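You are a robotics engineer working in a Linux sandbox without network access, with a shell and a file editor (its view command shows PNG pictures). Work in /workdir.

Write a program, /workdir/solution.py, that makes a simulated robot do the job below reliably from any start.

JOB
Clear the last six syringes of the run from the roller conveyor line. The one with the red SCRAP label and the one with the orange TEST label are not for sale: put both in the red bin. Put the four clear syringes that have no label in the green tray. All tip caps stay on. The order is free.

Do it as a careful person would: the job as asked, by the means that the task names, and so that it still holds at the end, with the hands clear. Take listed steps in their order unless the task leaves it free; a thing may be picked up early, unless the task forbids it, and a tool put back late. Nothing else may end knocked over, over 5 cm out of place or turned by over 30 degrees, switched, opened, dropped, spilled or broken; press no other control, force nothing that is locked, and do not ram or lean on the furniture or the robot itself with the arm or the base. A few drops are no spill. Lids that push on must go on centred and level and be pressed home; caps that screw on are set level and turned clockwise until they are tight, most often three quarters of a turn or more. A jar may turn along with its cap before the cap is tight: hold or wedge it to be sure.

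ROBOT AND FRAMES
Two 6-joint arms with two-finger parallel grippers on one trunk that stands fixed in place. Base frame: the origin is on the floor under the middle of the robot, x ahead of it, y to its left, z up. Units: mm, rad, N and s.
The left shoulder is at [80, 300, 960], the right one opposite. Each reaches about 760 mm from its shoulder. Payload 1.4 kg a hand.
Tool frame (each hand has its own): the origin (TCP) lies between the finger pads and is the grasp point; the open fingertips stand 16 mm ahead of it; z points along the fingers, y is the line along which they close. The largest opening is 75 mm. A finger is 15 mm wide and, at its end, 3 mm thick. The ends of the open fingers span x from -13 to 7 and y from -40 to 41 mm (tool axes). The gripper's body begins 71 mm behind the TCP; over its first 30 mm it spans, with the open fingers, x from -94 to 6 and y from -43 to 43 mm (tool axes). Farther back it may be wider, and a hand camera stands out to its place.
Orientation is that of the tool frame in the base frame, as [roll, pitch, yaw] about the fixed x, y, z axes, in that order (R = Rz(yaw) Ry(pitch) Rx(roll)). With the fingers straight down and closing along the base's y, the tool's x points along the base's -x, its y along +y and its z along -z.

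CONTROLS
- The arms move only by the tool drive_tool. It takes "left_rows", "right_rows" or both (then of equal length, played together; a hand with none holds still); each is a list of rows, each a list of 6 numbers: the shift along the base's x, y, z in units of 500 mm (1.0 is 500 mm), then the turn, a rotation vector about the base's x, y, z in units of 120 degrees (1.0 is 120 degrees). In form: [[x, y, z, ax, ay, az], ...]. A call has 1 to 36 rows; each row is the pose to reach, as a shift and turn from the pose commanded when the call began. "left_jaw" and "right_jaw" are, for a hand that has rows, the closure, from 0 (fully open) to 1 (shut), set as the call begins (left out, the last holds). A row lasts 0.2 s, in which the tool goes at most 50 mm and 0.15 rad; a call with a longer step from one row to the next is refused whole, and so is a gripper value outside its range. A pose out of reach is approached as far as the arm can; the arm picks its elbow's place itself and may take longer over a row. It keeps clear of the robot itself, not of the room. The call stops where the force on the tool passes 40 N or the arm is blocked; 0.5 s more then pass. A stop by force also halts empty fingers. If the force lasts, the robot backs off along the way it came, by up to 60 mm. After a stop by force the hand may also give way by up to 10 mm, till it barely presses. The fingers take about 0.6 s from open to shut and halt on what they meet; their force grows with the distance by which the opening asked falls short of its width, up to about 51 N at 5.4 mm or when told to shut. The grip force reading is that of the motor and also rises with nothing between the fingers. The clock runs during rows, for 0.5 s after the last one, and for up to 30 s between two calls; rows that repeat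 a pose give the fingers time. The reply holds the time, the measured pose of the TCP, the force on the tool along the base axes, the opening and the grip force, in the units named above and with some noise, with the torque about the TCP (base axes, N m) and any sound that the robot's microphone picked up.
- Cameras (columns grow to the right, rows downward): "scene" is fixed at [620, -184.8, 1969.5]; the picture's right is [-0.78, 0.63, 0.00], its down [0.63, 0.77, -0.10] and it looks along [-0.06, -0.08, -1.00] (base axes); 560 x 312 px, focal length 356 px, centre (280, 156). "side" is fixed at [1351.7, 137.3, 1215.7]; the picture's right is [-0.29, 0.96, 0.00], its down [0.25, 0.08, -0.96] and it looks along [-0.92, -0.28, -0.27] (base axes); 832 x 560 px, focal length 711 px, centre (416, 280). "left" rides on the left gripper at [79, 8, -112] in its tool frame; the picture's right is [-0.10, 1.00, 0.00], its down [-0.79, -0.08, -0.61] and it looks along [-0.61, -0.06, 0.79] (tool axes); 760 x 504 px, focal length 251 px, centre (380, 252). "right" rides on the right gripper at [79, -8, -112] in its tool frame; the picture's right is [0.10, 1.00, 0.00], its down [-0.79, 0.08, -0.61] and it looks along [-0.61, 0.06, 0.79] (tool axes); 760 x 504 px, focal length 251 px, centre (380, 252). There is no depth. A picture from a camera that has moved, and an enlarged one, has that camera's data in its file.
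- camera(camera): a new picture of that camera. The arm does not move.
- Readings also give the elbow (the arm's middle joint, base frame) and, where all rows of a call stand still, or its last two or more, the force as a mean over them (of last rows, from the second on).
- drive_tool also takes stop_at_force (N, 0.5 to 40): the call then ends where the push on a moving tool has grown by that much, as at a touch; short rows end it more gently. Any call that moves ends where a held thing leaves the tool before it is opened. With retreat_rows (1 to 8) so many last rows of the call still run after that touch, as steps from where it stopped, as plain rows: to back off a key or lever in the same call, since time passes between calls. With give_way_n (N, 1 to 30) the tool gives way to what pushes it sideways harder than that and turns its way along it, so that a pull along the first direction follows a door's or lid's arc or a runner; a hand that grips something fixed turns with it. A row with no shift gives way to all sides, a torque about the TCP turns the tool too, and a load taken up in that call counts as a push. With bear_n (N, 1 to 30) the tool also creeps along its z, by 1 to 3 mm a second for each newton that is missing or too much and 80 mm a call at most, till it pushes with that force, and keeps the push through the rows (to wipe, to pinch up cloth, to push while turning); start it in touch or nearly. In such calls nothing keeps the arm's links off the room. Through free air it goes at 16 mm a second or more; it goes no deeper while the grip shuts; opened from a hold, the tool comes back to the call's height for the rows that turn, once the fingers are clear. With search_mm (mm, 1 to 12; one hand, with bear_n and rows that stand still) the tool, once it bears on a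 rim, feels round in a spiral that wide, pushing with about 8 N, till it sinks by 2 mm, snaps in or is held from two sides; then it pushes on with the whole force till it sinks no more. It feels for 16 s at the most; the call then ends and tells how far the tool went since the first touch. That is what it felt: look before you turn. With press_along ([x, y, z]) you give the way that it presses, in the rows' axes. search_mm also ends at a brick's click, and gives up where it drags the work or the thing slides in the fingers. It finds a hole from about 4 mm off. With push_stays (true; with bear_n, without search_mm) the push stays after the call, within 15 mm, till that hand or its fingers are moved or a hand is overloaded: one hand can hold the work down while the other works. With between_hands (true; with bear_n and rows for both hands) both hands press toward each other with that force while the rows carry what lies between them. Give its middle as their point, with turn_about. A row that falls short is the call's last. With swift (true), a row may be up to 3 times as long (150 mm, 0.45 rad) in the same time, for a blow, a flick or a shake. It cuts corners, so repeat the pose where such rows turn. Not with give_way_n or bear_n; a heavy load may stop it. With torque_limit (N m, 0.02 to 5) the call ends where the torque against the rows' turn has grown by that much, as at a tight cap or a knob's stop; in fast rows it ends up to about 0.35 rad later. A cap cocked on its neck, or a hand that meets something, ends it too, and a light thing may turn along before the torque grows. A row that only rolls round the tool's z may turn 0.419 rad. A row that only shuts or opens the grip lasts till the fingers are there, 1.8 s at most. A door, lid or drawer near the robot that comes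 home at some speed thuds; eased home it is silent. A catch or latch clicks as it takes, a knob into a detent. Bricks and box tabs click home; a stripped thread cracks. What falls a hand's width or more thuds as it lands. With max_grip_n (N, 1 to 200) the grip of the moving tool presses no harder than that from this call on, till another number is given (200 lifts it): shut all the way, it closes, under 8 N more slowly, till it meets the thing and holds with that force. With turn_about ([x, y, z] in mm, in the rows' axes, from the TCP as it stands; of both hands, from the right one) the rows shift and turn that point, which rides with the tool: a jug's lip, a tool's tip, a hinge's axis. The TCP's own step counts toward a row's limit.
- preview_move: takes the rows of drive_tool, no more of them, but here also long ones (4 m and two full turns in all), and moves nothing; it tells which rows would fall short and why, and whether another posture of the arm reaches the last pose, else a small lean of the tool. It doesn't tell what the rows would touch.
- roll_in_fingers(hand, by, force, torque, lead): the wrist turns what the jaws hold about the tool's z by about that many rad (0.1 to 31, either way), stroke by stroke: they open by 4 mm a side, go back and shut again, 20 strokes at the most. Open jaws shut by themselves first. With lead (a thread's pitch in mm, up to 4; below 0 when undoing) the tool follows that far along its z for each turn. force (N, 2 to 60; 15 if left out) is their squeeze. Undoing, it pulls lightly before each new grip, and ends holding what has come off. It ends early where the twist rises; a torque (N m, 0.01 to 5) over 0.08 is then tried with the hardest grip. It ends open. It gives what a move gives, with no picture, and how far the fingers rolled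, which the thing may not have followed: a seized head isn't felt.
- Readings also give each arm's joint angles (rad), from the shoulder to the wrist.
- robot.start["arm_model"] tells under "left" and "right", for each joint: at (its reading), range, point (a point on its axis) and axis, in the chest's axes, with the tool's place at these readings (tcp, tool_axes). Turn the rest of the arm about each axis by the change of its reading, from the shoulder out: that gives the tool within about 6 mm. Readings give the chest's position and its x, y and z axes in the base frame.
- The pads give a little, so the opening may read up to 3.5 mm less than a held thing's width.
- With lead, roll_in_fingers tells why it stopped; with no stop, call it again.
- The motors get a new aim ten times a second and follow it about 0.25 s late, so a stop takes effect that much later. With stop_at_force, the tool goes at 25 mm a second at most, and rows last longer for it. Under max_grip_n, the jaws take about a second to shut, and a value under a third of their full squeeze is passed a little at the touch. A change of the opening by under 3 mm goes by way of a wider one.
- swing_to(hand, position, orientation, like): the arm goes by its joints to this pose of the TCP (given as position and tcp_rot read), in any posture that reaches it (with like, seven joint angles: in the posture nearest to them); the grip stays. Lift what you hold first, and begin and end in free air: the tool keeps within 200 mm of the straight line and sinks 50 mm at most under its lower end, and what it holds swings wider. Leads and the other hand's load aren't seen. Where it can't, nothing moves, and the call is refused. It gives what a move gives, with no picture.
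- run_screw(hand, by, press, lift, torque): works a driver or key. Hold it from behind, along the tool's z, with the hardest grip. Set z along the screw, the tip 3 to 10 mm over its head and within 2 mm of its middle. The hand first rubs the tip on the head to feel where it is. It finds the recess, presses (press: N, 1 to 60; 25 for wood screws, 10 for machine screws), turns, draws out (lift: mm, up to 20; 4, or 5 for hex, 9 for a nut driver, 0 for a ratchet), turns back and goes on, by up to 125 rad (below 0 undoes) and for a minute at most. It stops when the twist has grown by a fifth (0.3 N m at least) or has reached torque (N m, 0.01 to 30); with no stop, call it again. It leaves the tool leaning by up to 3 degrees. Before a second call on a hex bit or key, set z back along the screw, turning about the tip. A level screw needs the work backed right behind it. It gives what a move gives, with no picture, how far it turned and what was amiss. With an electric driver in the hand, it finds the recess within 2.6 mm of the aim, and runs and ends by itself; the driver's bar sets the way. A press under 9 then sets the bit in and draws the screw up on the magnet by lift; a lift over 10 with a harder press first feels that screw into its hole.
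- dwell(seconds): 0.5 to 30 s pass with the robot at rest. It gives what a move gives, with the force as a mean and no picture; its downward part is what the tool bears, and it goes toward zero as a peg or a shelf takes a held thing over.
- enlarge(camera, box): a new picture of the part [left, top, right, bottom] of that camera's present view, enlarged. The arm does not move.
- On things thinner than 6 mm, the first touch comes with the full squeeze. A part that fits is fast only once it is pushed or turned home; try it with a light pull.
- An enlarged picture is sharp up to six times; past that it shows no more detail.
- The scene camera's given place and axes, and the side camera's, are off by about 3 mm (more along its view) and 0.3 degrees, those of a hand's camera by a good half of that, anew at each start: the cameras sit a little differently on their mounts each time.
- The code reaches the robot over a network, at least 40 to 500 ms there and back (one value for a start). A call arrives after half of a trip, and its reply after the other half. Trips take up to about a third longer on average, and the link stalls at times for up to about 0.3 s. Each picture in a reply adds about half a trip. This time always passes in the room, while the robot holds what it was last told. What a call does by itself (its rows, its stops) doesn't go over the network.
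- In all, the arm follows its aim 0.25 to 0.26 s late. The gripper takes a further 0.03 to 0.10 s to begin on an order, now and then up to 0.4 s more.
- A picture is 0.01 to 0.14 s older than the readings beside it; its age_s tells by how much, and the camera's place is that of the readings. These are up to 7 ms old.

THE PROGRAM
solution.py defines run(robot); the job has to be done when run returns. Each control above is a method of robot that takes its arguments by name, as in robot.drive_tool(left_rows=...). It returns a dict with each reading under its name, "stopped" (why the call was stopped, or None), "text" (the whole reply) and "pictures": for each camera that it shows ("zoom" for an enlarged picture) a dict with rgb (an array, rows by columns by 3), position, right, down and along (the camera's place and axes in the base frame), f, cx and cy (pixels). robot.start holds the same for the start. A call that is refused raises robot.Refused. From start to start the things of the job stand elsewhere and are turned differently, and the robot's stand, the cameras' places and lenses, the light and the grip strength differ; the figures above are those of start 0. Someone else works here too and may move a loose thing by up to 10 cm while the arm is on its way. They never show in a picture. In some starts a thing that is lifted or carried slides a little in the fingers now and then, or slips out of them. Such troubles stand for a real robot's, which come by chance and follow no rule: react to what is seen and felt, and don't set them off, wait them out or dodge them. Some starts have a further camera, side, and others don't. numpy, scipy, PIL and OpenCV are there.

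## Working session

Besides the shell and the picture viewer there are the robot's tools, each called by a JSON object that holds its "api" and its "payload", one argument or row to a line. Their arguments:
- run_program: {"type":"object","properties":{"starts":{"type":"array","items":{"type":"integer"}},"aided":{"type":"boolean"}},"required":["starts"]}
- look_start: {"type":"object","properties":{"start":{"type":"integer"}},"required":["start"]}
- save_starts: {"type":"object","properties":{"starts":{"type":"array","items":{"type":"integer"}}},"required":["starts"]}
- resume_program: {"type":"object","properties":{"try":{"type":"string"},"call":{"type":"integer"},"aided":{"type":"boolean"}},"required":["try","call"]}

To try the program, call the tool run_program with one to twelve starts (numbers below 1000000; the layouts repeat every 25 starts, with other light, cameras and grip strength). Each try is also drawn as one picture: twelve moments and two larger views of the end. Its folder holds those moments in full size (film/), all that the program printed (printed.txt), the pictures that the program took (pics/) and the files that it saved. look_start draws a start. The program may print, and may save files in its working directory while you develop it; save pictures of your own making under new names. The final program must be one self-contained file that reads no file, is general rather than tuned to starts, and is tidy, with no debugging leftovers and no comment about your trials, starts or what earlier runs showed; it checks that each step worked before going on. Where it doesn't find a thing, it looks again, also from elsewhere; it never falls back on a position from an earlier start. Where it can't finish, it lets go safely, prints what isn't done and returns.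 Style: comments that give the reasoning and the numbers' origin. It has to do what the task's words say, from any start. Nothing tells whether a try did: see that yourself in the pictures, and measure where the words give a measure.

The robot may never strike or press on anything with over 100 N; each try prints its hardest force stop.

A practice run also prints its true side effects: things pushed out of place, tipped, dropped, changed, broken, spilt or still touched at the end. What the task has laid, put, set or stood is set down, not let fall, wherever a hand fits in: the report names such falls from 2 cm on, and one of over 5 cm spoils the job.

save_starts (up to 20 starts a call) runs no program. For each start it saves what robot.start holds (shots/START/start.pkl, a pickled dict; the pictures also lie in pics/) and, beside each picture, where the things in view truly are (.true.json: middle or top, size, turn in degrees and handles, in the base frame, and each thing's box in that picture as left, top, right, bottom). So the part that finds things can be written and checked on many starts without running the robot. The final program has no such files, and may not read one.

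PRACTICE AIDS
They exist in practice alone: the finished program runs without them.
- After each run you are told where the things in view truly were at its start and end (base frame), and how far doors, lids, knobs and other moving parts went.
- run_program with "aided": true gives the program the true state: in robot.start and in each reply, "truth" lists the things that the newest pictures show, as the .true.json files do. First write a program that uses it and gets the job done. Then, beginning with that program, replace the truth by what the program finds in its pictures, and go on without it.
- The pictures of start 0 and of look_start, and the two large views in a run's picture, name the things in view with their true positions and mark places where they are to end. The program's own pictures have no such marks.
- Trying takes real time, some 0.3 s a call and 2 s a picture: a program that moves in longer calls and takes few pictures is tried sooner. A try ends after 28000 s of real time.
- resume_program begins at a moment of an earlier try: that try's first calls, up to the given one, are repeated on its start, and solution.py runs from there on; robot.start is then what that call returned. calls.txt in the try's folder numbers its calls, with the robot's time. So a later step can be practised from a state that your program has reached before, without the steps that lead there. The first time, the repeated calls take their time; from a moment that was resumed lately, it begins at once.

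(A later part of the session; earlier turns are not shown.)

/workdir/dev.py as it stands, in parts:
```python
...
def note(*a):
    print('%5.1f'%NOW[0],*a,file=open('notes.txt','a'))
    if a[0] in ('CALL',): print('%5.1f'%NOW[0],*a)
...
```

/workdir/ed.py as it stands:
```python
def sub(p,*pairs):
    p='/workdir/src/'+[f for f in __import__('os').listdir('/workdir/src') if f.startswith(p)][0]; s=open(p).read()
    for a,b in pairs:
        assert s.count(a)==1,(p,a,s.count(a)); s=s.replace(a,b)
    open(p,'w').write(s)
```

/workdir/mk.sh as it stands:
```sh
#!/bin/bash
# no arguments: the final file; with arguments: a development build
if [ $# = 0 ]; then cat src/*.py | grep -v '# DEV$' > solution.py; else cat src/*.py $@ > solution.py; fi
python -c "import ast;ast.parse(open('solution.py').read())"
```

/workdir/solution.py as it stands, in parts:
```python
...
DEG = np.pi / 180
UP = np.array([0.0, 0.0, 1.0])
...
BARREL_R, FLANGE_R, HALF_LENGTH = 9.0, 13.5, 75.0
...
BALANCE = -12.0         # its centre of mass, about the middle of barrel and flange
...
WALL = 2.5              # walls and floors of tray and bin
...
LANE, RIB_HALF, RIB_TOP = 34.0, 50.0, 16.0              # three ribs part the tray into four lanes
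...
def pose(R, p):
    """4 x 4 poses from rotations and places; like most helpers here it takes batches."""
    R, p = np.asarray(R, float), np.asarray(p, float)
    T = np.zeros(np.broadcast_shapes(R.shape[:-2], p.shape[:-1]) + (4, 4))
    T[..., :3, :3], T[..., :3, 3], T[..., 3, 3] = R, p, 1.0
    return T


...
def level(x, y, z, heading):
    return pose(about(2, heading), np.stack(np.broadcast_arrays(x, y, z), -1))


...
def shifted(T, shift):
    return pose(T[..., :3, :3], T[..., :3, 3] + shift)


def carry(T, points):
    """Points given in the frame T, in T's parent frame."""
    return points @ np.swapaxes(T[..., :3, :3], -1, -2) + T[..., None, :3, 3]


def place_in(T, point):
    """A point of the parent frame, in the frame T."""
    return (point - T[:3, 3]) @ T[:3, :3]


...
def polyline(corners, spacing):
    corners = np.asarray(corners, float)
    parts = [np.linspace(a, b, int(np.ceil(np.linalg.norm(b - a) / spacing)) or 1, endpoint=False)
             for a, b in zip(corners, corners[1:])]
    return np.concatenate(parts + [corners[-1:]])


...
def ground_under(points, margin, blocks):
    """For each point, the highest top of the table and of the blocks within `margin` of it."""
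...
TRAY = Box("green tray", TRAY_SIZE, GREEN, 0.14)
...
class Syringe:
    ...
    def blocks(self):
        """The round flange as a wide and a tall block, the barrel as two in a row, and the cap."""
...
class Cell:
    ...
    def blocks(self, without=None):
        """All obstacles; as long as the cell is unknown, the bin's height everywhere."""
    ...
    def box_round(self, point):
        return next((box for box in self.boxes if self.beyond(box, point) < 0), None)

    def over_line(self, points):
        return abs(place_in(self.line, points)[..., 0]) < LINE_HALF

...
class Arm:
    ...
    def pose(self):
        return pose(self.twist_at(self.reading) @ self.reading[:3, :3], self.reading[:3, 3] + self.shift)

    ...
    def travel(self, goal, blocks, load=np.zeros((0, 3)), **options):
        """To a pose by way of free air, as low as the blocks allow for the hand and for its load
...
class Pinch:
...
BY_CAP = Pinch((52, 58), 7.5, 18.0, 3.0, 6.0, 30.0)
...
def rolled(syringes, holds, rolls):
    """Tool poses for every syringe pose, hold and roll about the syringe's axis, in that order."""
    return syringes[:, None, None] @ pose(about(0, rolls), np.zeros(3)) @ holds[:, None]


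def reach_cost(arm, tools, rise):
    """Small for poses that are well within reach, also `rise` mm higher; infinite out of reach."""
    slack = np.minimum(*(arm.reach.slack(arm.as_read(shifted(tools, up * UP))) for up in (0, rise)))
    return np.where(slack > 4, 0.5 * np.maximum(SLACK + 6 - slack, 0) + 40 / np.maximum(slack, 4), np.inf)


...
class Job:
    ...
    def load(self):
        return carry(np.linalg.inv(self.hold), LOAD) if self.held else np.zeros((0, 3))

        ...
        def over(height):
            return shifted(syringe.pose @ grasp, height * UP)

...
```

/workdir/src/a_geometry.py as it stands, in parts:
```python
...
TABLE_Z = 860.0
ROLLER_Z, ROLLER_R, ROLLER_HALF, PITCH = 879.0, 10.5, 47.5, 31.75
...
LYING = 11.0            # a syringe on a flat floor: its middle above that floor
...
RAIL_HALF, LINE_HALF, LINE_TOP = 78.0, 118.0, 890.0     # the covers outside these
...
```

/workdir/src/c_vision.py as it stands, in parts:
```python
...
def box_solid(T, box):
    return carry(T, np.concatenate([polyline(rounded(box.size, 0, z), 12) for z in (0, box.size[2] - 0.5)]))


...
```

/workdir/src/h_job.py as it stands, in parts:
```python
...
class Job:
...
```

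```bash
cd /workdir && ls src && python3 - <<'E'
from ed import sub
sub('g',
('''    roll: float         # the most degrees by which the hand may lean sideways to gain reach
''','''    roll: float         # the most degrees by which the hand may lean sideways to gain reach
    pitch_cost: float   # per square radian away from the pitch at which the camera sees it best
'''),
('''# Places at which the 15 mm wide fingers are clear of the flange and of the barrel's shoulder.
BARREL_PLACES = (-30, -15, 0, 12, 22)
# In a valley the fingertips can get no lower than the crowns of the two rollers, so they are set
# down on these. With more roll, the lower one would stop short of the barrel's widest part.
IN_VALLEY = Pinch(BARREL_PLACES, 2 * BARREL_R, 34.0, 1.5, 7.0, 7.5)
# Elsewhere they stop half way to the ground; in the tray they must fit between the ribs.
LOOSE = Pinch((-48, *BARREL_PLACES), 2 * BARREL_R, 32.0, 4.0, 4.0, 22.5)
IN_TRAY = Pinch((-48, *BARREL_PLACES), 2 * BARREL_R, 25.0, 4.0, 3.0, 15.0)
''','''# At these places the 15 mm wide fingers are clear of the flange and of the barrel's shoulder.
# In a valley the fingertips can get no lower than the crowns of the two rollers, so they are set
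# down on these. With more roll, the lower one would stop short of the barrel's widest part.
IN_VALLEY = Pinch((-30, -15, 0, 12, 22), 2 * BARREL_R, 34.0, 1.5, 7.0, 7.5, 16.0)
# Elsewhere they stop half way to the ground. A loose syringe that is seen end on may be misjudged
# by 20 mm in length, so they keep well off its shoulder, where they would squeeze the cap off.
LOOSE = Pinch((-48, -30, -15, 0), 2 * BARREL_R, 32.0, 4.0, 4.0, 22.5, 120.0)
# Opened this far, the fingertips fit into a lane of the tray.
NARROW = Pinch(LOOSE.places, 2 * BARREL_R, 23.0, 4.0, 3.0, 22.5, 120.0)
'''),
('BY_CAP = Pinch((52, 58), 7.5, 18.0, 3.0, 6.0, 30.0)','BY_CAP = Pinch((52, 58), 8.4, 18.0, 3.0, 6.0, 30.0, 16.0)'),
('''    tools = rolled(syringe.pose[None], holds, rolls)[0]
    cost = reach_cost(arm, tools, 20)''','''    aim = cell.aim_at(syringe)
    tools = rolled(aim[None], holds, rolls)[0]
    cost = reach_cost(arm, tools, 20)'''),
('16 * (pitch + 15 * DEG) ** 2','pinch.pitch_cost * (pitch + 15 * DEG) ** 2'),
('''    # The conveyor may be touched, but the boxes would be pushed away.
    margin = -0.5 if cell.over_line(syringe.pose[:3, 3]) else 2.5
''','''    # The conveyor may be touched, but the boxes are spared wherever there is room for that.
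    margin = -0.5 if pinch is NARROW or cell.over_line(syringe.pose[:3, 3]) else 2.5
'''),
('    return np.linalg.inv(syringe.pose) @ tools[hold, cost[hold].argmin()]','    return np.linalg.inv(aim) @ tools[hold, cost[hold].argmin()]'),
('"""The tool pose for picking a syringe up, in its frame, or None. The pitch stays in the hold\n    and decides how the hand can lean in the box, so grasp and release are chosen together.',
 '"""The tool pose for picking a syringe up, in the frame aimed at, or None. The pitch stays in the\n    hold and decides how the hand can lean in the box, so grasp and release are chosen together.'))
sub('d',('''    def landmark_by(self, syringe):''','''    def walls_beside(self, syringe):
        """How far to the right and left of a barrel's axis something stands higher, up to ROOM."""
        steps = np.arange(0.5, ROOM, 0.5)
        points = carry(syringe.pose, np.multiply.outer([-steps, steps], [0, 1, 0]) + [BALANCE, 0, 0])
        is_wall = ground_under(points, 0, self.blocks(syringe)) > syringe.pose[2, 3] + 1
        return np.where(is_wall, steps, ROOM).min(1)

    def aim_at(self, syringe):
        """A syringe's pose, moved off a rib or wall that it lies against to where it would lie in
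        the middle of a lane. A finger that came down beyond the rib would pinch the tray too;
        on this side of it, it rolls the syringe over. Farther than 6.5 mm it would stand on top."""
        right, left = np.maximum((LANE - WALL) / 2 - self.walls_beside(syringe), 0)
        aside = (right - left) / (2 if right and left else 1)
        return syringe.pose @ level(0, np.clip(aside, -6.5, 6.5), 0, 0)

    def landmark_by(self, syringe):'''))
sub('a',('''SLACK = 20.0 ''','''ROOM = 20.0             # mm beside a barrel's axis that a finger takes up when it has room to spare
SLACK = 20.0 '''))
sub('h',
('''        """The pads give a little, so the opening reads up to 3.5 mm less than what they hold."""
        return -4 < self.arm.width - self.pinch.thickness < 1.5''','''        """The pads give a little, so the opening reads up to 3.5 mm less than what they hold. If
        it reads more than that thickness, a rib or a wall is pinched too."""
        return -4 < self.arm.width - self.pinch.thickness < 0.4'''),
('return shifted(syringe.pose @ grasp, height * UP)','return shifted(cell.aim_at(syringe) @ grasp, height * UP)'),
('ways = (IN_TRAY,) if cell.box_round(place) is TRAY else (LOOSE, BY_CAP)','ways = (NARROW,) if min(cell.walls_beside(syringe)) < ROOM else (LOOSE, BY_CAP)'),
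('''        """Carry the syringe along the conveyor and over the table, not across the gap to the floor.
        The hand stays higher than the bin near the boxes, since these may have been moved."""
        arm = self.arm
''','''        """Carry the syringe along the conveyor and over the tray, not across the gap to the floor.
        Between the two it stays square to the conveyor, so it cannot slip into the slot there.
        The hand stays higher than the bin near the boxes, since these may have been moved."""
        arm, foot, tray = self.arm, self.arm.reach.foot, cell.boxes[TRAY][:3, 3]
'''),
('''        ends = [place for place in (arm.pose[:3, 3], goal[:3, 3]) if cell.over_line(place)]
        if len(ends) == 1:
            across, _, height = place_in(cell.line, ends[0])
            corner = carry(cell.line, np.array([[across, place_in(cell.line, cell.boxes[TRAY][:3, 3])[1], height]]))[0]
            way = polyline([ends[0], corner], 10)
            way = way[np.linalg.norm((way - arm.reach.foot)[:, :2], axis=1) < 580]
            if len(way) > 3:
                on_line = arm.pose if cell.over_line(arm.pose[:3, 3]) else goal
                arm.travel(pose(on_line[:3, :3], way[-1]), cell.blocks(), self.load())
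''','''        is_leaving = cell.over_line(arm.pose[:3, 3])
        if is_leaving != cell.over_line(goal[:3, 3]):
            on_line = arm.pose if is_leaving else goal
            place = on_line[:3, 3]
            corner = place + cell.line[:3, 1] * ((tray - place) @ cell.line[:3, 1])
            for ends in [(place, corner), (foot, tray)][::1 if is_leaving else -1]:
                # Both stops keep to where the arm is still far from full stretch.
                way = polyline(ends, 10)[:, :2]
                way = way[np.linalg.norm(way - foot[:2], axis=1) < 580]
                if len(way) > 3:
                    arm.travel(pose(on_line[:3, :3], [*way[-1], place[2]]), blocks, self.load())
'''))
E
grep -n "IN_TRAY\|BARREL_PLACES" src/*.py dev.py x_*.py; ./mk.sh && awk 'length>120' solution.py; ./mk.sh dev.py x_resume.py; awk '$2>=84 && $2<=96' runs/045_start307/calls.txt | tr '\n' ';'; echo; awk '$2>=146 && $2<=158' runs/045_start302/calls.txt | tr '\n' ';';echo; awk '$2>=147 && $2<=159' runs/045_start321/calls.txt | tr '\n' ';'
```

```text
a_geometry.py
b_arm.py
c_vision.py
d_cell.py
e_survey.py
f_motion.py
g_plan.py
h_job.py
52 84.0 s drive_tool;53 86.5 s drive_tool;54 88.5 s drive_tool;55 90.2 s drive_tool;56 91.3 s drive_tool;57 95.7 s drive_tool;58 96.0 s camera;
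85 147.9 s drive_tool;86 149.9 s drive_tool;87 151.7 s drive_tool;88 152.8 s drive_tool;89 157.4 s drive_tool;90 157.7 s camera;
85 148.9 s drive_tool;86 150.9 s drive_tool;87 152.7 s drive_tool;88 153.7 s drive_tool;89 158.8 s drive_tool;
```

{"api": "resume_program", "payload": {
  "try": "045_start307",
  "call": 56
}}

```text
start 307: the program ran to its end; ended at 422 s after 214 calls; force stops 0; side effects: none; picture: runs/046_start307/film.png
truly, at the start (base frame, mm): syringe middle [471.0, -568.0, 890.0], turned 0.0 degrees; syringe tray middle [585.0, -330.0, 870.0], turned 90.0 degrees; syringe middle [344.0, -567.0, 890.0], turned 0.0 degrees; syringe middle [281.0, -566.0, 890.0], turned 0.0 degrees; syringe middle [217.0, -567.0, 890.0], turned 0.0 degrees; test syringe middle [408.0, -563.0, 890.0], turned 180.0 degrees; reject bin middle [567.0, -170.0, 897.0], turned 98.0 degrees; scrap syringe middle [154.0, -563.0, 890.0], turned 180.0 degrees; tip cap middle [153.0, -497.0, 890.0], turned 180.0 degrees; syringe plunger middle [154.0, -584.0, 890.0], slid to -0.0 (shut 0.0, open 66.0); tip cap middle [217.0, -501.0, 891.0], turned 0.0 degrees; syringe plunger middle [217.0, -588.0, 890.0], slid to 0.0 (shut 0.0, open 66.0); tip cap middle [281.0, -500.0, 891.0], turned 0.0 degrees; syringe plunger middle [281.0, -587.0, 890.0], slid to 0.0 (shut 0.0, open 66.0); roller chain middle [296.0, -560.0, 879.0], slid to -0.0 (shut -4.0, open 36.0); tip cap middle [344.0, -501.0, 891.0], turned 0.0 degrees
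truly, at the end (base frame, mm): syringe middle [593.0, -314.0, 875.0], turned 91.0 degrees; syringe tray middle [585.0, -329.0, 870.0], turned 90.0 degrees; syringe middle [595.0, -346.0, 875.0], turned 87.0 degrees; syringe middle [592.0, -285.0, 875.0], turned 86.0 degrees; syringe middle [593.0, -377.0, 875.0], turned 91.0 degrees; test syringe middle [579.0, -146.0, 875.0], turned 97.0 degrees; reject bin middle [568.0, -170.0, 897.0], turned 98.0 degrees; scrap syringe middle [581.0, -181.0, 875.0], turned -82.0 degrees; tip cap middle [513.0, -154.0, 872.0], turned 97.0 degrees; tip cap middle [516.0, -191.0, 872.0], turned -82.0 degrees; tip cap middle [526.0, -284.0, 872.0], turned 86.0 degrees; tip cap middle [527.0, -314.0, 872.0], turned 91.0 degrees; syringe plunger middle [600.0, -143.0, 876.0], slid to -0.0 (shut 0.0, open 66.0); syringe plunger middle [602.0, -178.0, 876.0], slid to -0.0 (shut 0.0, open 66.0); tip cap middle [529.0, -344.0, 872.0], turned 87.0 degrees; sponge middle [680.0, -20.0, 876.0]
truly, parts that move: syringe plunger slides from 0 (shut) to 66 (open) mm: -0 at the start, -0 to -0 on the way, -0 at the end; roller chain slides from -4 (shut) to 36 (open) mm: -0 at the start, -0 to -0 on the way, -0 at the end; speed dial turns from 0 (shut) to 100 (open) degrees: 50 at the start, 50 to 50 on the way, 50 at the end; conveyor emergency stop slides from 0 (shut) to 8 (open) mm: 0 at the start, 0 to 0 on the way, 0 at the end
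Done: 4 of 4 syringes seen in the green tray.
Done: 2 of 2 syringes seen in the red bin.
```

```bash
cd /workdir && mkdir -p old/v28 && cp src/*.py old/v28/ && grep -E "TROUBLE|^ *[0-9.]+ (---|grasp|shut|pressed)" runs/046_start307/notes.txt | head -8 && cat > x_place.py <<'E'

# ---- development only: lay one plain syringe into the slot by the tray, one labelled one against a rib
_put=Job.put; _spots=spots_in; STAGE=dict(slot=1,lane=1,now=None)
def spots_in(cell,box,foot):
    if STAGE['now']=='lane':
        spots,cost=_spots(cell,box,foot)
        return np.concatenate([spots@level(0,a,0,0) for a in (-5,5)]),np.tile(cost,2)
    if STAGE['now']=='slot':
        T=cell.boxes[TRAY]; c=place_in(cell.line,T[:3,3]); near=place_in(cell.line,box_solid(T,TRAY))
        wall=near[abs(near[:,1]-c[1])<50,0].min(); note('CALL slot width',round(wall-LINE_HALF))
        return cell.line@level((wall+LINE_HALF)/2,c[1],TABLE_Z+LYING-ROLLER_Z,np.array([1,-1])*np.pi/2),np.zeros(2)
    return _spots(cell,box,foot)
def put(s):
    kind='lane' if s.held.labelled else 'slot'
    if not STAGE[kind]: return _put(s)
    STAGE[kind]=0; STAGE['now']=kind; s.held.labelled=False; note('CALL staging',kind)
    try: _put(s)
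    finally: STAGE['now']=None
Job.put=put
E
./mk.sh dev.py x_place.py; python3 - <<'E'
import json,glob,numpy as np
for s in range(25):
    fs=glob.glob(f'shots/{s}/**/*scene*.true.json',recursive=True)
    if not fs: continue
    j=json.load(open(fs[0])); j=j if isinstance(j,list) else j.get('things',j)
    t=[x for x in j if x['name']=='syringe tray'][0]; print(s,np.round(t['centre'][:2]),round(t['yaw']),end=' | ')
E
```

```text
 96.0 --- [ 592. -325.  873.] True 18.0
112.1 grasp [ -3. -32.   0.] -12.0 70.0
120.0 pressed [-0.2 -0.6 -2.7]
121.9 shut 17.0 [ 0.2 -0.4 -2.8]
151.1 --- [ 348. -566.  890.] False 18.0
162.7 grasp [-47. -30.  -0.] 3.0 128.0
170.4 pressed [ 0.4 -1.7 -1.9]
173.0 shut 16.7 [-0.8 -2.  -2.6]
0 [683. -89.] 115 | 1 [ 636. -345.] 179 | 2 [ 585. -330.] 90 | 3 [ 622. -354.] -80 | 4 [ 616. -343.] 68 | 5 [ 608. -349.] -97 | 6 [ 568. -341.] 2 | 7 [ 585. -330.] 90 | 8 [ 613. -341.] 106 | 9 [ 619. -377.] -109 | 10 [ 621. -348.] -178 | 11 [ 576. -397.] -81 | 12 [ 628. -348.] -105 | 13 [659. -92.] 135 | 14 [ 606. -355.] -85 | 15 [ 575. -343.] 103 | 16 [ 585. -330.] 90 | 17 [ 640. -359.] 88 | 18 [ 616. -362.] 80 | 19 [ 633. -363.] -90 | 20 [ 625. -343.] 179 | 21 [ 620. -344.] 88 | 22 [ 600. -331.] -168 | 23 [ 660. -332.] 18 | 24 [ 626. -359.] -93 | 
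```

{"api": "run_program", "payload": {
  "starts": [302,316,321,313,315],
  "aided": true
}}

```text
start 302: the program ran to its end; ended at 506 s after 291 calls; force stops 0; side effects: none; picture: runs/047_start302/film.png
truly, at the start (base frame, mm): syringe middle [471.0, -568.0, 890.0], turned 0.0 degrees; syringe tray middle [585.0, -330.0, 870.0], turned 90.0 degrees; syringe middle [344.0, -567.0, 890.0], turned 0.0 degrees; syringe middle [281.0, -566.0, 890.0], turned 0.0 degrees; syringe middle [217.0, -567.0, 890.0], turned 0.0 degrees; test syringe middle [408.0, -563.0, 890.0], turned 180.0 degrees; reject bin middle [570.0, -168.0, 897.0], turned 79.0 degrees; scrap syringe middle [154.0, -563.0, 890.0], turned 180.0 degrees; syringe plunger middle [154.0, -584.0, 890.0], slid to -0.0 (shut 0.0, open 66.0); tip cap middle [153.0, -497.0, 890.0], turned 180.0 degrees; syringe plunger middle [217.0, -588.0, 890.0], slid to 0.0 (shut 0.0, open 66.0); tip cap middle [217.0, -501.0, 891.0], turned 0.0 degrees; syringe plunger middle [281.0, -587.0, 890.0], slid to 0.0 (shut 0.0, open 66.0); tip cap middle [281.0, -500.0, 891.0], turned 0.0 degrees; roller chain middle [296.0, -560.0, 879.0], slid to -0.0 (shut -4.0, open 36.0); syringe plunger middle [344.0, -588.0, 890.0], slid to -0.0 (shut 0.0, open 66.0)
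truly, at the end (base frame, mm): syringe middle [595.0, -422.0, 871.0], turned 90.0 degrees; syringe tray middle [587.0, -333.0, 870.0], turned 90.0 degrees; syringe middle [594.0, -351.0, 875.0], turned 87.0 degrees; syringe middle [597.0, -316.0, 875.0], turned 87.0 degrees; syringe middle [596.0, -284.0, 875.0], turned 91.0 degrees; test syringe middle [589.0, -148.0, 875.0], turned -96.0 degrees; reject bin middle [570.0, -168.0, 897.0], turned 79.0 degrees; scrap syringe middle [580.0, -186.0, 875.0], turned -105.0 degrees; tip cap middle [516.0, -168.0, 872.0], turned -105.0 degrees; tip cap middle [524.0, -135.0, 872.0], turned -96.0 degrees; tip cap middle [530.0, -284.0, 872.0], turned 91.0 degrees; tip cap middle [531.0, -316.0, 872.0], turned 87.0 degrees; syringe plunger middle [600.0, -191.0, 876.0], slid to -0.0 (shut 0.0, open 66.0); syringe plunger middle [610.0, -152.0, 876.0], slid to -0.0 (shut 0.0, open 66.0); tip cap middle [528.0, -351.0, 872.0], turned 87.0 degrees; sponge middle [680.0, -20.0, 876.0]
truly, parts that move: syringe plunger slides from 0 (shut) to 66 (open) mm: -0 at the start, -0 to -0 on the way, -0 at the end; roller chain slides from -4 (shut) to 36 (open) mm: -0 at the start, -0 to -0 on the way, -0 at the end; conveyor emergency stop slides from 0 (shut) to 8 (open) mm: 0 at the start, 0 to 0 on the way, 0 at the end; speed dial turns from 0 (shut) to 100 (open) degrees: 50 at the start, 50 to 50 on the way, 50 at the end; conveyor start button slides from 0 (shut) to 4 (open) mm: -0 at the start, -0 to -0 on the way, -0 at the end; line main switch turns from 0 (shut) to 90 (open) degrees: 90 at the start, 90 to 90 on the way, 90 at the end; counter zero button slides from 0 (shut) to 4 (open) mm: -0 at the start, -0 to -0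 on the way, -0 at the end
Backing off, since the fingers cannot get at a syringe.
Backing off, since the fingers cannot get at a syringe.
Backing off, since the fingers cannot get at a syringe.
Backing off, since the fingers cannot get at a syringe.
NOT DONE: 3 of 4 syringes seen in the green tray.
Done: 2 of 2 syringes seen in the red bin.

start 316: the program ran to its end; ended at 403 s after 287 calls; force stops 0; side effects: none; picture: runs/047_start316/film.png
truly, at the start (base frame, mm): syringe middle [471.0, -568.0, 890.0], turned 0.0 degrees; syringe tray middle [585.0, -330.0, 870.0], turned 90.0 degrees; syringe middle [344.0, -567.0, 890.0], turned 0.0 degrees; syringe middle [281.0, -566.0, 890.0], turned 0.0 degrees; syringe middle [217.0, -567.0, 890.0], turned 0.0 degrees; test syringe middle [408.0, -563.0, 890.0], turned 180.0 degrees; reject bin middle [553.0, -171.0, 897.0], turned 89.0 degrees; scrap syringe middle [154.0, -563.0, 890.0], turned 180.0 degrees; tip cap middle [153.0, -497.0, 890.0], turned 180.0 degrees; syringe plunger middle [154.0, -584.0, 890.0], slid to -0.0 (shut 0.0, open 66.0); tip cap middle [217.0, -501.0, 891.0], turned 0.0 degrees; syringe plunger middle [217.0, -588.0, 890.0], slid to 0.0 (shut 0.0, open 66.0); tip cap middle [281.0, -500.0, 891.0], turned 0.0 degrees; syringe plunger middle [281.0, -587.0, 890.0], slid to 0.0 (shut 0.0, open 66.0); roller chain middle [296.0, -560.0, 879.0], slid to -0.0 (shut -4.0, open 36.0); tip cap middle [344.0, -501.0, 891.0], turned 0.0 degrees
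truly, at the end (base frame, mm): syringe middle [596.0, -304.0, 875.0], turned 91.0 degrees; syringe tray middle [586.0, -318.0, 870.0], turned 89.0 degrees; syringe middle [596.0, -340.0, 875.0], turned 86.0 degrees; syringe middle [594.0, -268.0, 875.0], turned 88.0 degrees; syringe middle [596.0, -373.0, 875.0], turned 92.0 degrees; test syringe middle [568.0, -142.0, 875.0], turned -91.0 degrees; reject bin middle [553.0, -171.0, 897.0], turned 89.0 degrees; scrap syringe middle [566.0, -174.0, 875.0], turned -93.0 degrees; tip cap middle [502.0, -141.0, 872.0], turned -91.0 degrees; tip cap middle [500.0, -170.0, 872.0], turned -93.0 degrees; tip cap middle [528.0, -268.0, 872.0], turned 88.0 degrees; tip cap middle [530.0, -304.0, 872.0], turned 91.0 degrees; syringe plunger middle [589.0, -142.0, 876.0], slid to -0.0 (shut 0.0, open 66.0); syringe plunger middle [587.0, -175.0, 876.0], slid to -0.0 (shut 0.0, open 66.0); tip cap middle [530.0, -338.0, 872.0], turned 86.0 degrees; sponge middle [680.0, -20.0, 876.0]
truly, parts that move: syringe plunger slides from 0 (shut) to 66 (open) mm: -0 at the start, -0 to -0 on the way, -0 at the end; roller chain slides from -4 (shut) to 36 (open) mm: -0 at the start, -0 to -0 on the way, -0 at the end; conveyor emergency stop slides from 0 (shut) to 8 (open) mm: 0 at the start, 0 to 0 on the way, 0 at the end; speed dial turns from 0 (shut) to 100 (open) degrees: 50 at the start, 50 to 50 on the way, 50 at the end
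Done: 4 of 4 syringes seen in the green tray.
Done: 2 of 2 syringes seen in the red bin.

start 321: the program ran to its end; ended at 681 s after 399 calls; force stops 0; side effects: none; picture: runs/047_start321/film.png
truly, at the start (base frame, mm): syringe middle [521.0, -568.0, 890.0], turned 0.0 degrees; syringe tray middle [620.0, -344.0, 870.0], turned 88.0 degrees; syringe middle [394.0, -567.0, 890.0], turned 0.0 degrees; syringe middle [331.0, -566.0, 890.0], turned 0.0 degrees; syringe middle [267.0, -567.0, 890.0], turned 0.0 degrees; test syringe middle [458.0, -563.0, 890.0], turned 180.0 degrees; reject bin middle [656.0, -164.0, 897.0], turned 91.0 degrees; scrap syringe middle [204.0, -563.0, 890.0], turned 180.0 degrees; tip cap middle [203.0, -497.0, 890.0], turned 180.0 degrees; syringe plunger middle [204.0, -584.0, 890.0], slid to -0.0 (shut 0.0, open 66.0); tip cap middle [267.0, -501.0, 891.0], turned 0.0 degrees; syringe plunger middle [267.0, -588.0, 890.0], slid to 0.0 (shut 0.0, open 66.0); tip cap middle [331.0, -500.0, 891.0], turned 0.0 degrees; syringe plunger middle [331.0, -587.0, 890.0], slid to 0.0 (shut 0.0, open 66.0); roller chain middle [346.0, -560.0, 879.0], slid to -0.0 (shut -4.0, open 36.0); tip cap middle [394.0, -501.0, 891.0], turned 0.0 degrees
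truly, at the end (base frame, mm): syringe middle [630.0, -424.0, 871.0], turned 87.0 degrees; syringe tray middle [623.0, -340.0, 870.0], turned 89.0 degrees; syringe middle [631.0, -321.0, 875.0], turned 86.0 degrees; syringe middle [630.0, -361.0, 875.0], turned 85.0 degrees; syringe middle [632.0, -293.0, 875.0], turned 91.0 degrees; test syringe middle [660.0, -150.0, 875.0], turned -100.0 degrees; reject bin middle [656.0, -164.0, 897.0], turned 91.0 degrees; scrap syringe middle [666.0, -196.0, 875.0], turned -90.0 degrees; roller chain middle [346.0, -560.0, 879.0], slid to -0.0 (shut -4.0, open 36.0); tip cap middle [564.0, -420.0, 868.0], turned 87.0 degrees; tip cap middle [564.0, -359.0, 872.0], turned 85.0 degrees; tip cap middle [565.0, -321.0, 872.0], turned 86.0 degrees
truly, parts that move: syringe plunger slides from 0 (shut) to 66 (open) mm: -0 at the start, -0 to -0 on the way, 0 at the end; roller chain slides from -4 (shut) to 36 (open) mm: -0 at the start, -0 to -0 on the way, -0 at the end; speed dial turns from 0 (shut) to 100 (open) degrees: 50 at the start, 50 to 50 on the way, 50 at the end; conveyor emergency stop slides from 0 (shut) to 8 (open) mm: 0 at the start, 0 to 0 on the way, 0 at the end
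Backing off, since a syringe is not where it was.
Backing off, since a syringe is not where it was.
Backing off, since a syringe is in its place after all.
Backing off, since the fingers cannot get at a syringe.
Backing off, since a syringe is not where it was.
Backing off, since the syringe is not between the fingers.
NOT DONE: 3 of 4 syringes seen in the green tray.
Done: 2 of 2 syringes seen in the red bin.

start 313: the program ran to its end; ended at 576 s after 386 calls; force stops 0; side effects: none; picture: runs/047_start313/film.png
truly, at the start (base frame, mm): syringe middle [770.0, -316.0, 890.0], turned 45.0 degrees; syringe tray middle [659.0, -92.0, 870.0], turned 135.0 degrees; syringe middle [680.0, -405.0, 890.0], turned 45.0 degrees; syringe middle [634.0, -450.0, 890.0], turned 45.0 degrees; syringe middle [589.0, -495.0, 890.0], turned 45.0 degrees; test syringe middle [722.0, -357.0, 890.0], turned -135.0 degrees; reject bin middle [497.0, 47.0, 897.0], turned -145.0 degrees; scrap syringe middle [542.0, -537.0, 890.0], turned -135.0 degrees; sponge middle [530.0, 219.0, 876.0]; tip cap middle [543.0, -448.0, 891.0], turned 45.0 degrees; tip cap middle [495.0, -490.0, 890.0], turned -135.0 degrees; tip cap middle [587.0, -403.0, 891.0], turned 45.0 degrees; tip cap middle [633.0, -359.0, 891.0], turned 45.0 degrees; tip cap middle [675.0, -311.0, 890.0], turned -135.0 degrees; roller chain middle [641.0, -434.0, 879.0], slid to -0.0 (shut -4.0, open 36.0); syringe plunger middle [604.0, -510.0, 890.0], slid to 0.0 (shut 0.0, open 66.0)
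truly, at the end (base frame, mm): syringe middle [675.0, -88.0, 875.0], turned 134.0 degrees; syringe tray middle [655.0, -83.0, 870.0], turned 133.0 degrees; syringe middle [745.0, -146.0, 872.0], turned 145.0 degrees; syringe middle [654.0, -62.0, 875.0], turned 130.0 degrees; syringe middle [628.0, -39.0, 875.0], turned 135.0 degrees; test syringe middle [523.0, 78.0, 875.0], turned 36.0 degrees; reject bin middle [497.0, 47.0, 897.0], turned -145.0 degrees; scrap syringe middle [500.0, 57.0, 875.0], turned -137.0 degrees; sponge middle [530.0, 219.0, 876.0]; syringe plunger middle [510.0, 96.0, 876.0], slid to 0.0 (shut 0.0, open 66.0); syringe plunger middle [486.0, 72.0, 876.0], slid to 0.0 (shut 0.0, open 66.0); tip cap middle [561.0, 25.0, 872.0], turned 36.0 degrees; tip cap middle [544.0, 8.0, 872.0], turned -137.0 degrees; kitchen scale middle [746.0, 350.0, 869.0], turned 135.0 degrees; tip cap middle [580.0, -85.0, 872.0], turned 135.0 degrees; kitchen scale tare button middle [768.0, 450.0, 879.0], slid to -0.0 (shut 0.0, open 2.0)
truly, parts that move: roller chain slides from -4 (shut) to 36 (open) mm: -0 at the start, -0 to -0 on the way, -0 at the end; syringe plunger slides from 0 (shut) to 66 (open) mm: 0 at the start, 0 to 0 on the way, 0 at the end; kitchen scale tare button slides from 0 (shut) to 2 (open) mm: -0 at the start, -0 to -0 on the way, -0 at the end; conveyor emergency stop slides from 0 (shut) to 8 (open) mm: 0 at the start, 0 to 0 on the way, 0 at the end
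Backing off, since the syringe is not between the fingers.
Backing off, since the syringe is not between the fingers.
Backing off, since the syringe is not between the fingers.
Backing off, since the syringe is not between the fingers.
NOT DONE: 3 of 4 syringes seen in the green tray.
Done: 2 of 2 syringes seen in the red bin.

start 315: the program ran to its end; ended at 422 s after 263 calls; force stops 0; side effects: none; picture: runs/047_start315/film.png
truly, at the start (base frame, mm): syringe middle [471.0, -568.0, 890.0], turned 0.0 degrees; syringe tray middle [575.0, -343.0, 870.0], turned 103.0 degrees; syringe middle [344.0, -567.0, 890.0], turned 0.0 degrees; syringe middle [281.0, -566.0, 890.0], turned 0.0 degrees; syringe middle [217.0, -567.0, 890.0], turned 0.0 degrees; test syringe middle [408.0, -563.0, 890.0], turned 180.0 degrees; reject bin middle [572.0, -168.0, 897.0], turned -96.0 degrees; scrap syringe middle [154.0, -563.0, 890.0], turned 180.0 degrees; tip cap middle [153.0, -497.0, 890.0], turned 180.0 degrees; syringe plunger middle [154.0, -584.0, 890.0], slid to -0.0 (shut 0.0, open 66.0); tip cap middle [217.0, -501.0, 891.0], turned 0.0 degrees; syringe plunger middle [217.0, -588.0, 890.0], slid to 0.0 (shut 0.0, open 66.0); tip cap middle [281.0, -500.0, 891.0], turned 0.0 degrees; syringe plunger middle [281.0, -587.0, 890.0], slid to 0.0 (shut 0.0, open 66.0); roller chain middle [296.0, -560.0, 879.0], slid to -0.0 (shut -4.0, open 36.0); tip cap middle [344.0, -501.0, 891.0], turned 0.0 degrees
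truly, at the end (base frame, mm): syringe middle [577.0, -290.0, 875.0], turned 100.0 degrees; syringe tray middle [580.0, -340.0, 870.0], turned 104.0 degrees; syringe middle [593.0, -353.0, 875.0], turned 102.0 degrees; syringe middle [583.0, -319.0, 875.0], turned 102.0 degrees; syringe middle [597.0, -387.0, 875.0], turned 103.0 degrees; test syringe middle [586.0, -136.0, 875.0], turned -94.0 degrees; reject bin middle [572.0, -168.0, 897.0], turned -96.0 degrees; scrap syringe middle [581.0, -172.0, 875.0], turned -95.0 degrees; tip cap middle [515.0, -167.0, 872.0], turned -95.0 degrees; tip cap middle [520.0, -131.0, 872.0], turned -94.0 degrees; tip cap middle [513.0, -305.0, 872.0], turned 100.0 degrees; tip cap middle [519.0, -336.0, 872.0], turned 102.0 degrees; syringe plunger middle [602.0, -174.0, 876.0], slid to -0.0 (shut 0.0, open 66.0); syringe plunger middle [607.0, -138.0, 876.0], slid to -0.0 (shut 0.0, open 66.0); sponge middle [680.0, -20.0, 876.0]; tip cap middle [529.0, -369.0, 872.0], turned 102.0 degrees
truly, parts that move: syringe plunger slides from 0 (shut) to 66 (open) mm: -0 at the start, -0 to -0 on the way, -0 at the end; roller chain slides from -4 (shut) to 36 (open) mm: -0 at the start, -0 to -0 on the way, -0 at the end; conveyor emergency stop slides from 0 (shut) to 8 (open) mm: 0 at the start, 0 to 0 on the way, 0 at the end; jog button slides from 0 (shut) to 4 (open) mm: -0 at the start, -0 to -0 on the way, -0 at the end; speed dial turns from 0 (shut) to 100 (open) degrees: 50 at the start, 50 to 50 on the way, 50 at the end; conveyor stop button slides from 0 (shut) to 4 (open) mm: -0 at the start, -0 to -0 on the way, -0 at the end
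Done: 4 of 4 syringes seen in the green tray.
Done: 2 of 2 syringes seen in the red bin.
```

```bash
cd /workdir && ./mk.sh; for s in 302 316 321 313 315; do echo == $s; grep -E "slot width|TROUBLE|^ *[0-9.]+ (---|grasp|shut|pressed|chose)" runs/047_start$s/notes.txt | awk '/---/{on=($0 !~ / 890\.\]/ && $0 ~ /False/)} /slot width/{print} on{print}' | cut -c1-80 | uniq | head -14; done; python3 t_off.py 47:302:100:200 | awk '/line edge/ || /-8[0-9]\.|-9[0-9]\.| 8[0-9]\.| 9[0-9]\./' | head -12
```

```text
== 302
145.9 CALL slot width 42
156.2 CALL slot width 42
159.5 CALL slot width 42
177.8 --- [ 650. -431.  871.] False 18.0
177.8 chose -30 -38 yaw 0 roll 0 cost 23
189.3 chose -48 -45 yaw 0 roll 22 cost 216
192.1 TROUBLE the fingers cannot get at a syringe
204.5 chose -30 -38 yaw 0 roll 0 cost 25
204.5 --- [ 650. -430.  871.] False 18.0
204.5 chose -30 -38 yaw 0 roll 0 cost 25
216.1 TROUBLE the fingers cannot get at a syringe
228.1 chose 0 -30 yaw 0 roll 0 cost 2
455.8 --- [ 650. -431.  871.] False 18.0
455.8 chose -30 -38 yaw 0 roll 0 cost 22
== 316
126.2 CALL slot width 42
136.4 CALL slot width 42
142.7 CALL slot width 42
156.8 --- [ 559. -404.  871.] False 18.0
156.8 chose -48 -15 yaw 0 roll 0 cost 120
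165.8 chose -48 -38 yaw 0 roll 0 cost 25
168.2 grasp [  5. -42.  -0.] -43.0 61.0
177.3 pressed [-1.4  1.  -4.4]
179.1 shut 17.2 [-1.4  0.6 -4.7]
203.1 chose 0 -30 yaw 0 roll 0 cost 2
== 321
 34.0 CALL slot width 27
 43.9 CALL slot width 27
 47.2 CALL slot width 27
173.9 --- [ 611. -253.  871.] False 18.0
173.9 chose -48 -22 yaw 0 roll 5 cost 42
184.9 TROUBLE a syringe is not where it was
194.9 chose -48 -22 yaw 0 roll 5 cost 42
194.9 --- [ 611. -253.  871.] False 18.0
194.9 chose -48 -22 yaw 0 roll 5 cost 42
205.7 TROUBLE a syringe is not where it was
215.9 chose 0 -30 yaw 0 roll 0 cost 2
370.1 --- [ 584. -375.  881.] False 18.0
370.1 chose 0 -30 yaw 0 roll 0 cost 9
377.0 grasp [  5. -29.   0.] 3.0 46.0
== 313
 25.0 CALL slot width 37
 32.5 CALL slot width 37
 35.0 CALL slot width 37
 47.9 --- [ 724. -149.  871.] False 18.0
 47.9 chose -48 -45 yaw 0 roll -15 cost 86
 56.8 grasp [ 39. -44.  15.] -55.0 29.0
 68.2 pressed [2.8 1.1 1.8]
 70.5 shut 7.2 [ 0.1  0.3 -4.7]
 70.5 TROUBLE the syringe is not between the fingers
 81.8 chose -48 -45 yaw 0 roll -10 cost 127
 81.8 --- [ 724. -149.  871.] False 18.0
 81.8 chose -48 -45 yaw 0 roll -10 cost 127
 90.5 grasp [ 36. -45.  10.] -55.0 23.0
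101.7 pressed [2.3 0.7 1.9]
== 315
 29.7 CALL slot width 18
 39.0 CALL slot width 18
 44.2 CALL slot width 18
 56.8 --- [ 564. -429.  871.] False 18.0
 56.8 chose -48 -30 yaw 0 roll 5 cost 38
 66.4 grasp [ 20. -30.   5.] -45.0 42.0
 76.1 pressed [ 0.9 -0.1 -2.3]
 78.0 shut 17.0 [ 1.1  0.4 -2.2]
 98.2 chose -15 -30 yaw 0 roll 0 cost 2
302 100.7 line edge [  -0. -115.   19.]
302 134.5 line edge [   0. -113.   19.]
302 137.9 line edge [   0. -113.   19.]
302 145.9 line edge [   0. -113.   19.]
302 156.2 line edge [   0. -113.   19.]
302 159.5 line edge [   0. -113.   19.]
302 189.3 line edge [   0. -113.   19.]
   believed [ 56.6 -93.5  11.2] -6 true [  8. -90.  11.]
302 192.1 line edge [   0. -113.   19.]
   believed [  78.8 -108.7   13.8] 178 true [  8. -90.  11.]
```

```bash
cd /workdir && ls && ls src old && md5sum solution.py old/final_e.py && wc -l solution.py src/*.py && cat mk.sh
```

```text
calls.py
calls2.py
dev.py
dev_aided.py
dl.py
dv.py
e1.py
e2.py
e3.py
e4.py
e4s.py
ed.py
fits.py
fric.py
fric2.py
held.py
kin.py
lib.py
loads.py
mk.sh
mosaic.py
nn.sh
nudge.py
old
pics
reach.py
replay.py
rj.py
runs
shots
solution.py
src
start0
sv.py
t1.py
t2.py
t3.py
t4.py
t5.py
t6.py
t7.py
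t8.py
t9.py
t_414.py
t_425.py
t_439.py
t_all.py
t_band.py
t_bare.py
t_bin.py
t_box.py
t_cast.py
t_conv.py
t_down.py
t_far.py
t_fb.py
t_fing.py
t_fit.py
t_joint.py
t_lead.py
t_light.py
t_load.py
t_load2.py
t_load3.py
t_looks.py
t_loose.py
t_miss.py
t_off.py
t_park.py
t_pics.py
t_plan.py
t_press.py
t_reach.py
t_reg.py
t_shift.py
t_spot.py
t_state.py
t_survey.py
t_true.py
t_vis.py
tidy1.py
tk.py
truth.py
tv.py
view
x_cap.py
x_deep.py
x_drop.py
x_move.py
x_place.py
x_resume.py
x_two.py
x_wedge.py
old:
c_wsurvey.py
d_motion.py
e_plan.py
f_job.py
final_a.py
final_b.py
final_c.py
final_d.py
final_d_copy.py
final_e.py
src1
v12
v17
v17b
v18
v19
v21
v22
v23
v24
v25_before_wedge
v26
v27
v28

src:
a_geometry.py
b_arm.py
c_vision.py
d_cell.py
e_survey.py
f_motion.py
g_plan.py
h_job.py
1cc92315d44bbd96bf4dacf7894d3771  solution.py
c7b3e148d5bfe06c6aae0c6323d02225  old/final_e.py
  1774 solution.py
   123 src/a_geometry.py
   148 src/b_arm.py
   313 src/c_vision.py
   188 src/d_cell.py
   201 src/e_survey.py
   172 src/f_motion.py
   157 src/g_plan.py
   485 src/h_job.py
  3561 total
#!/bin/bash
# no arguments: the final file; with arguments: a development build
if [ $# = 0 ]; then cat src/*.py | grep -v '# DEV$' > solution.py; else cat src/*.py $@ > solution.py; fi
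python -c "import ast;ast.parse(open('solution.py').read())"
```

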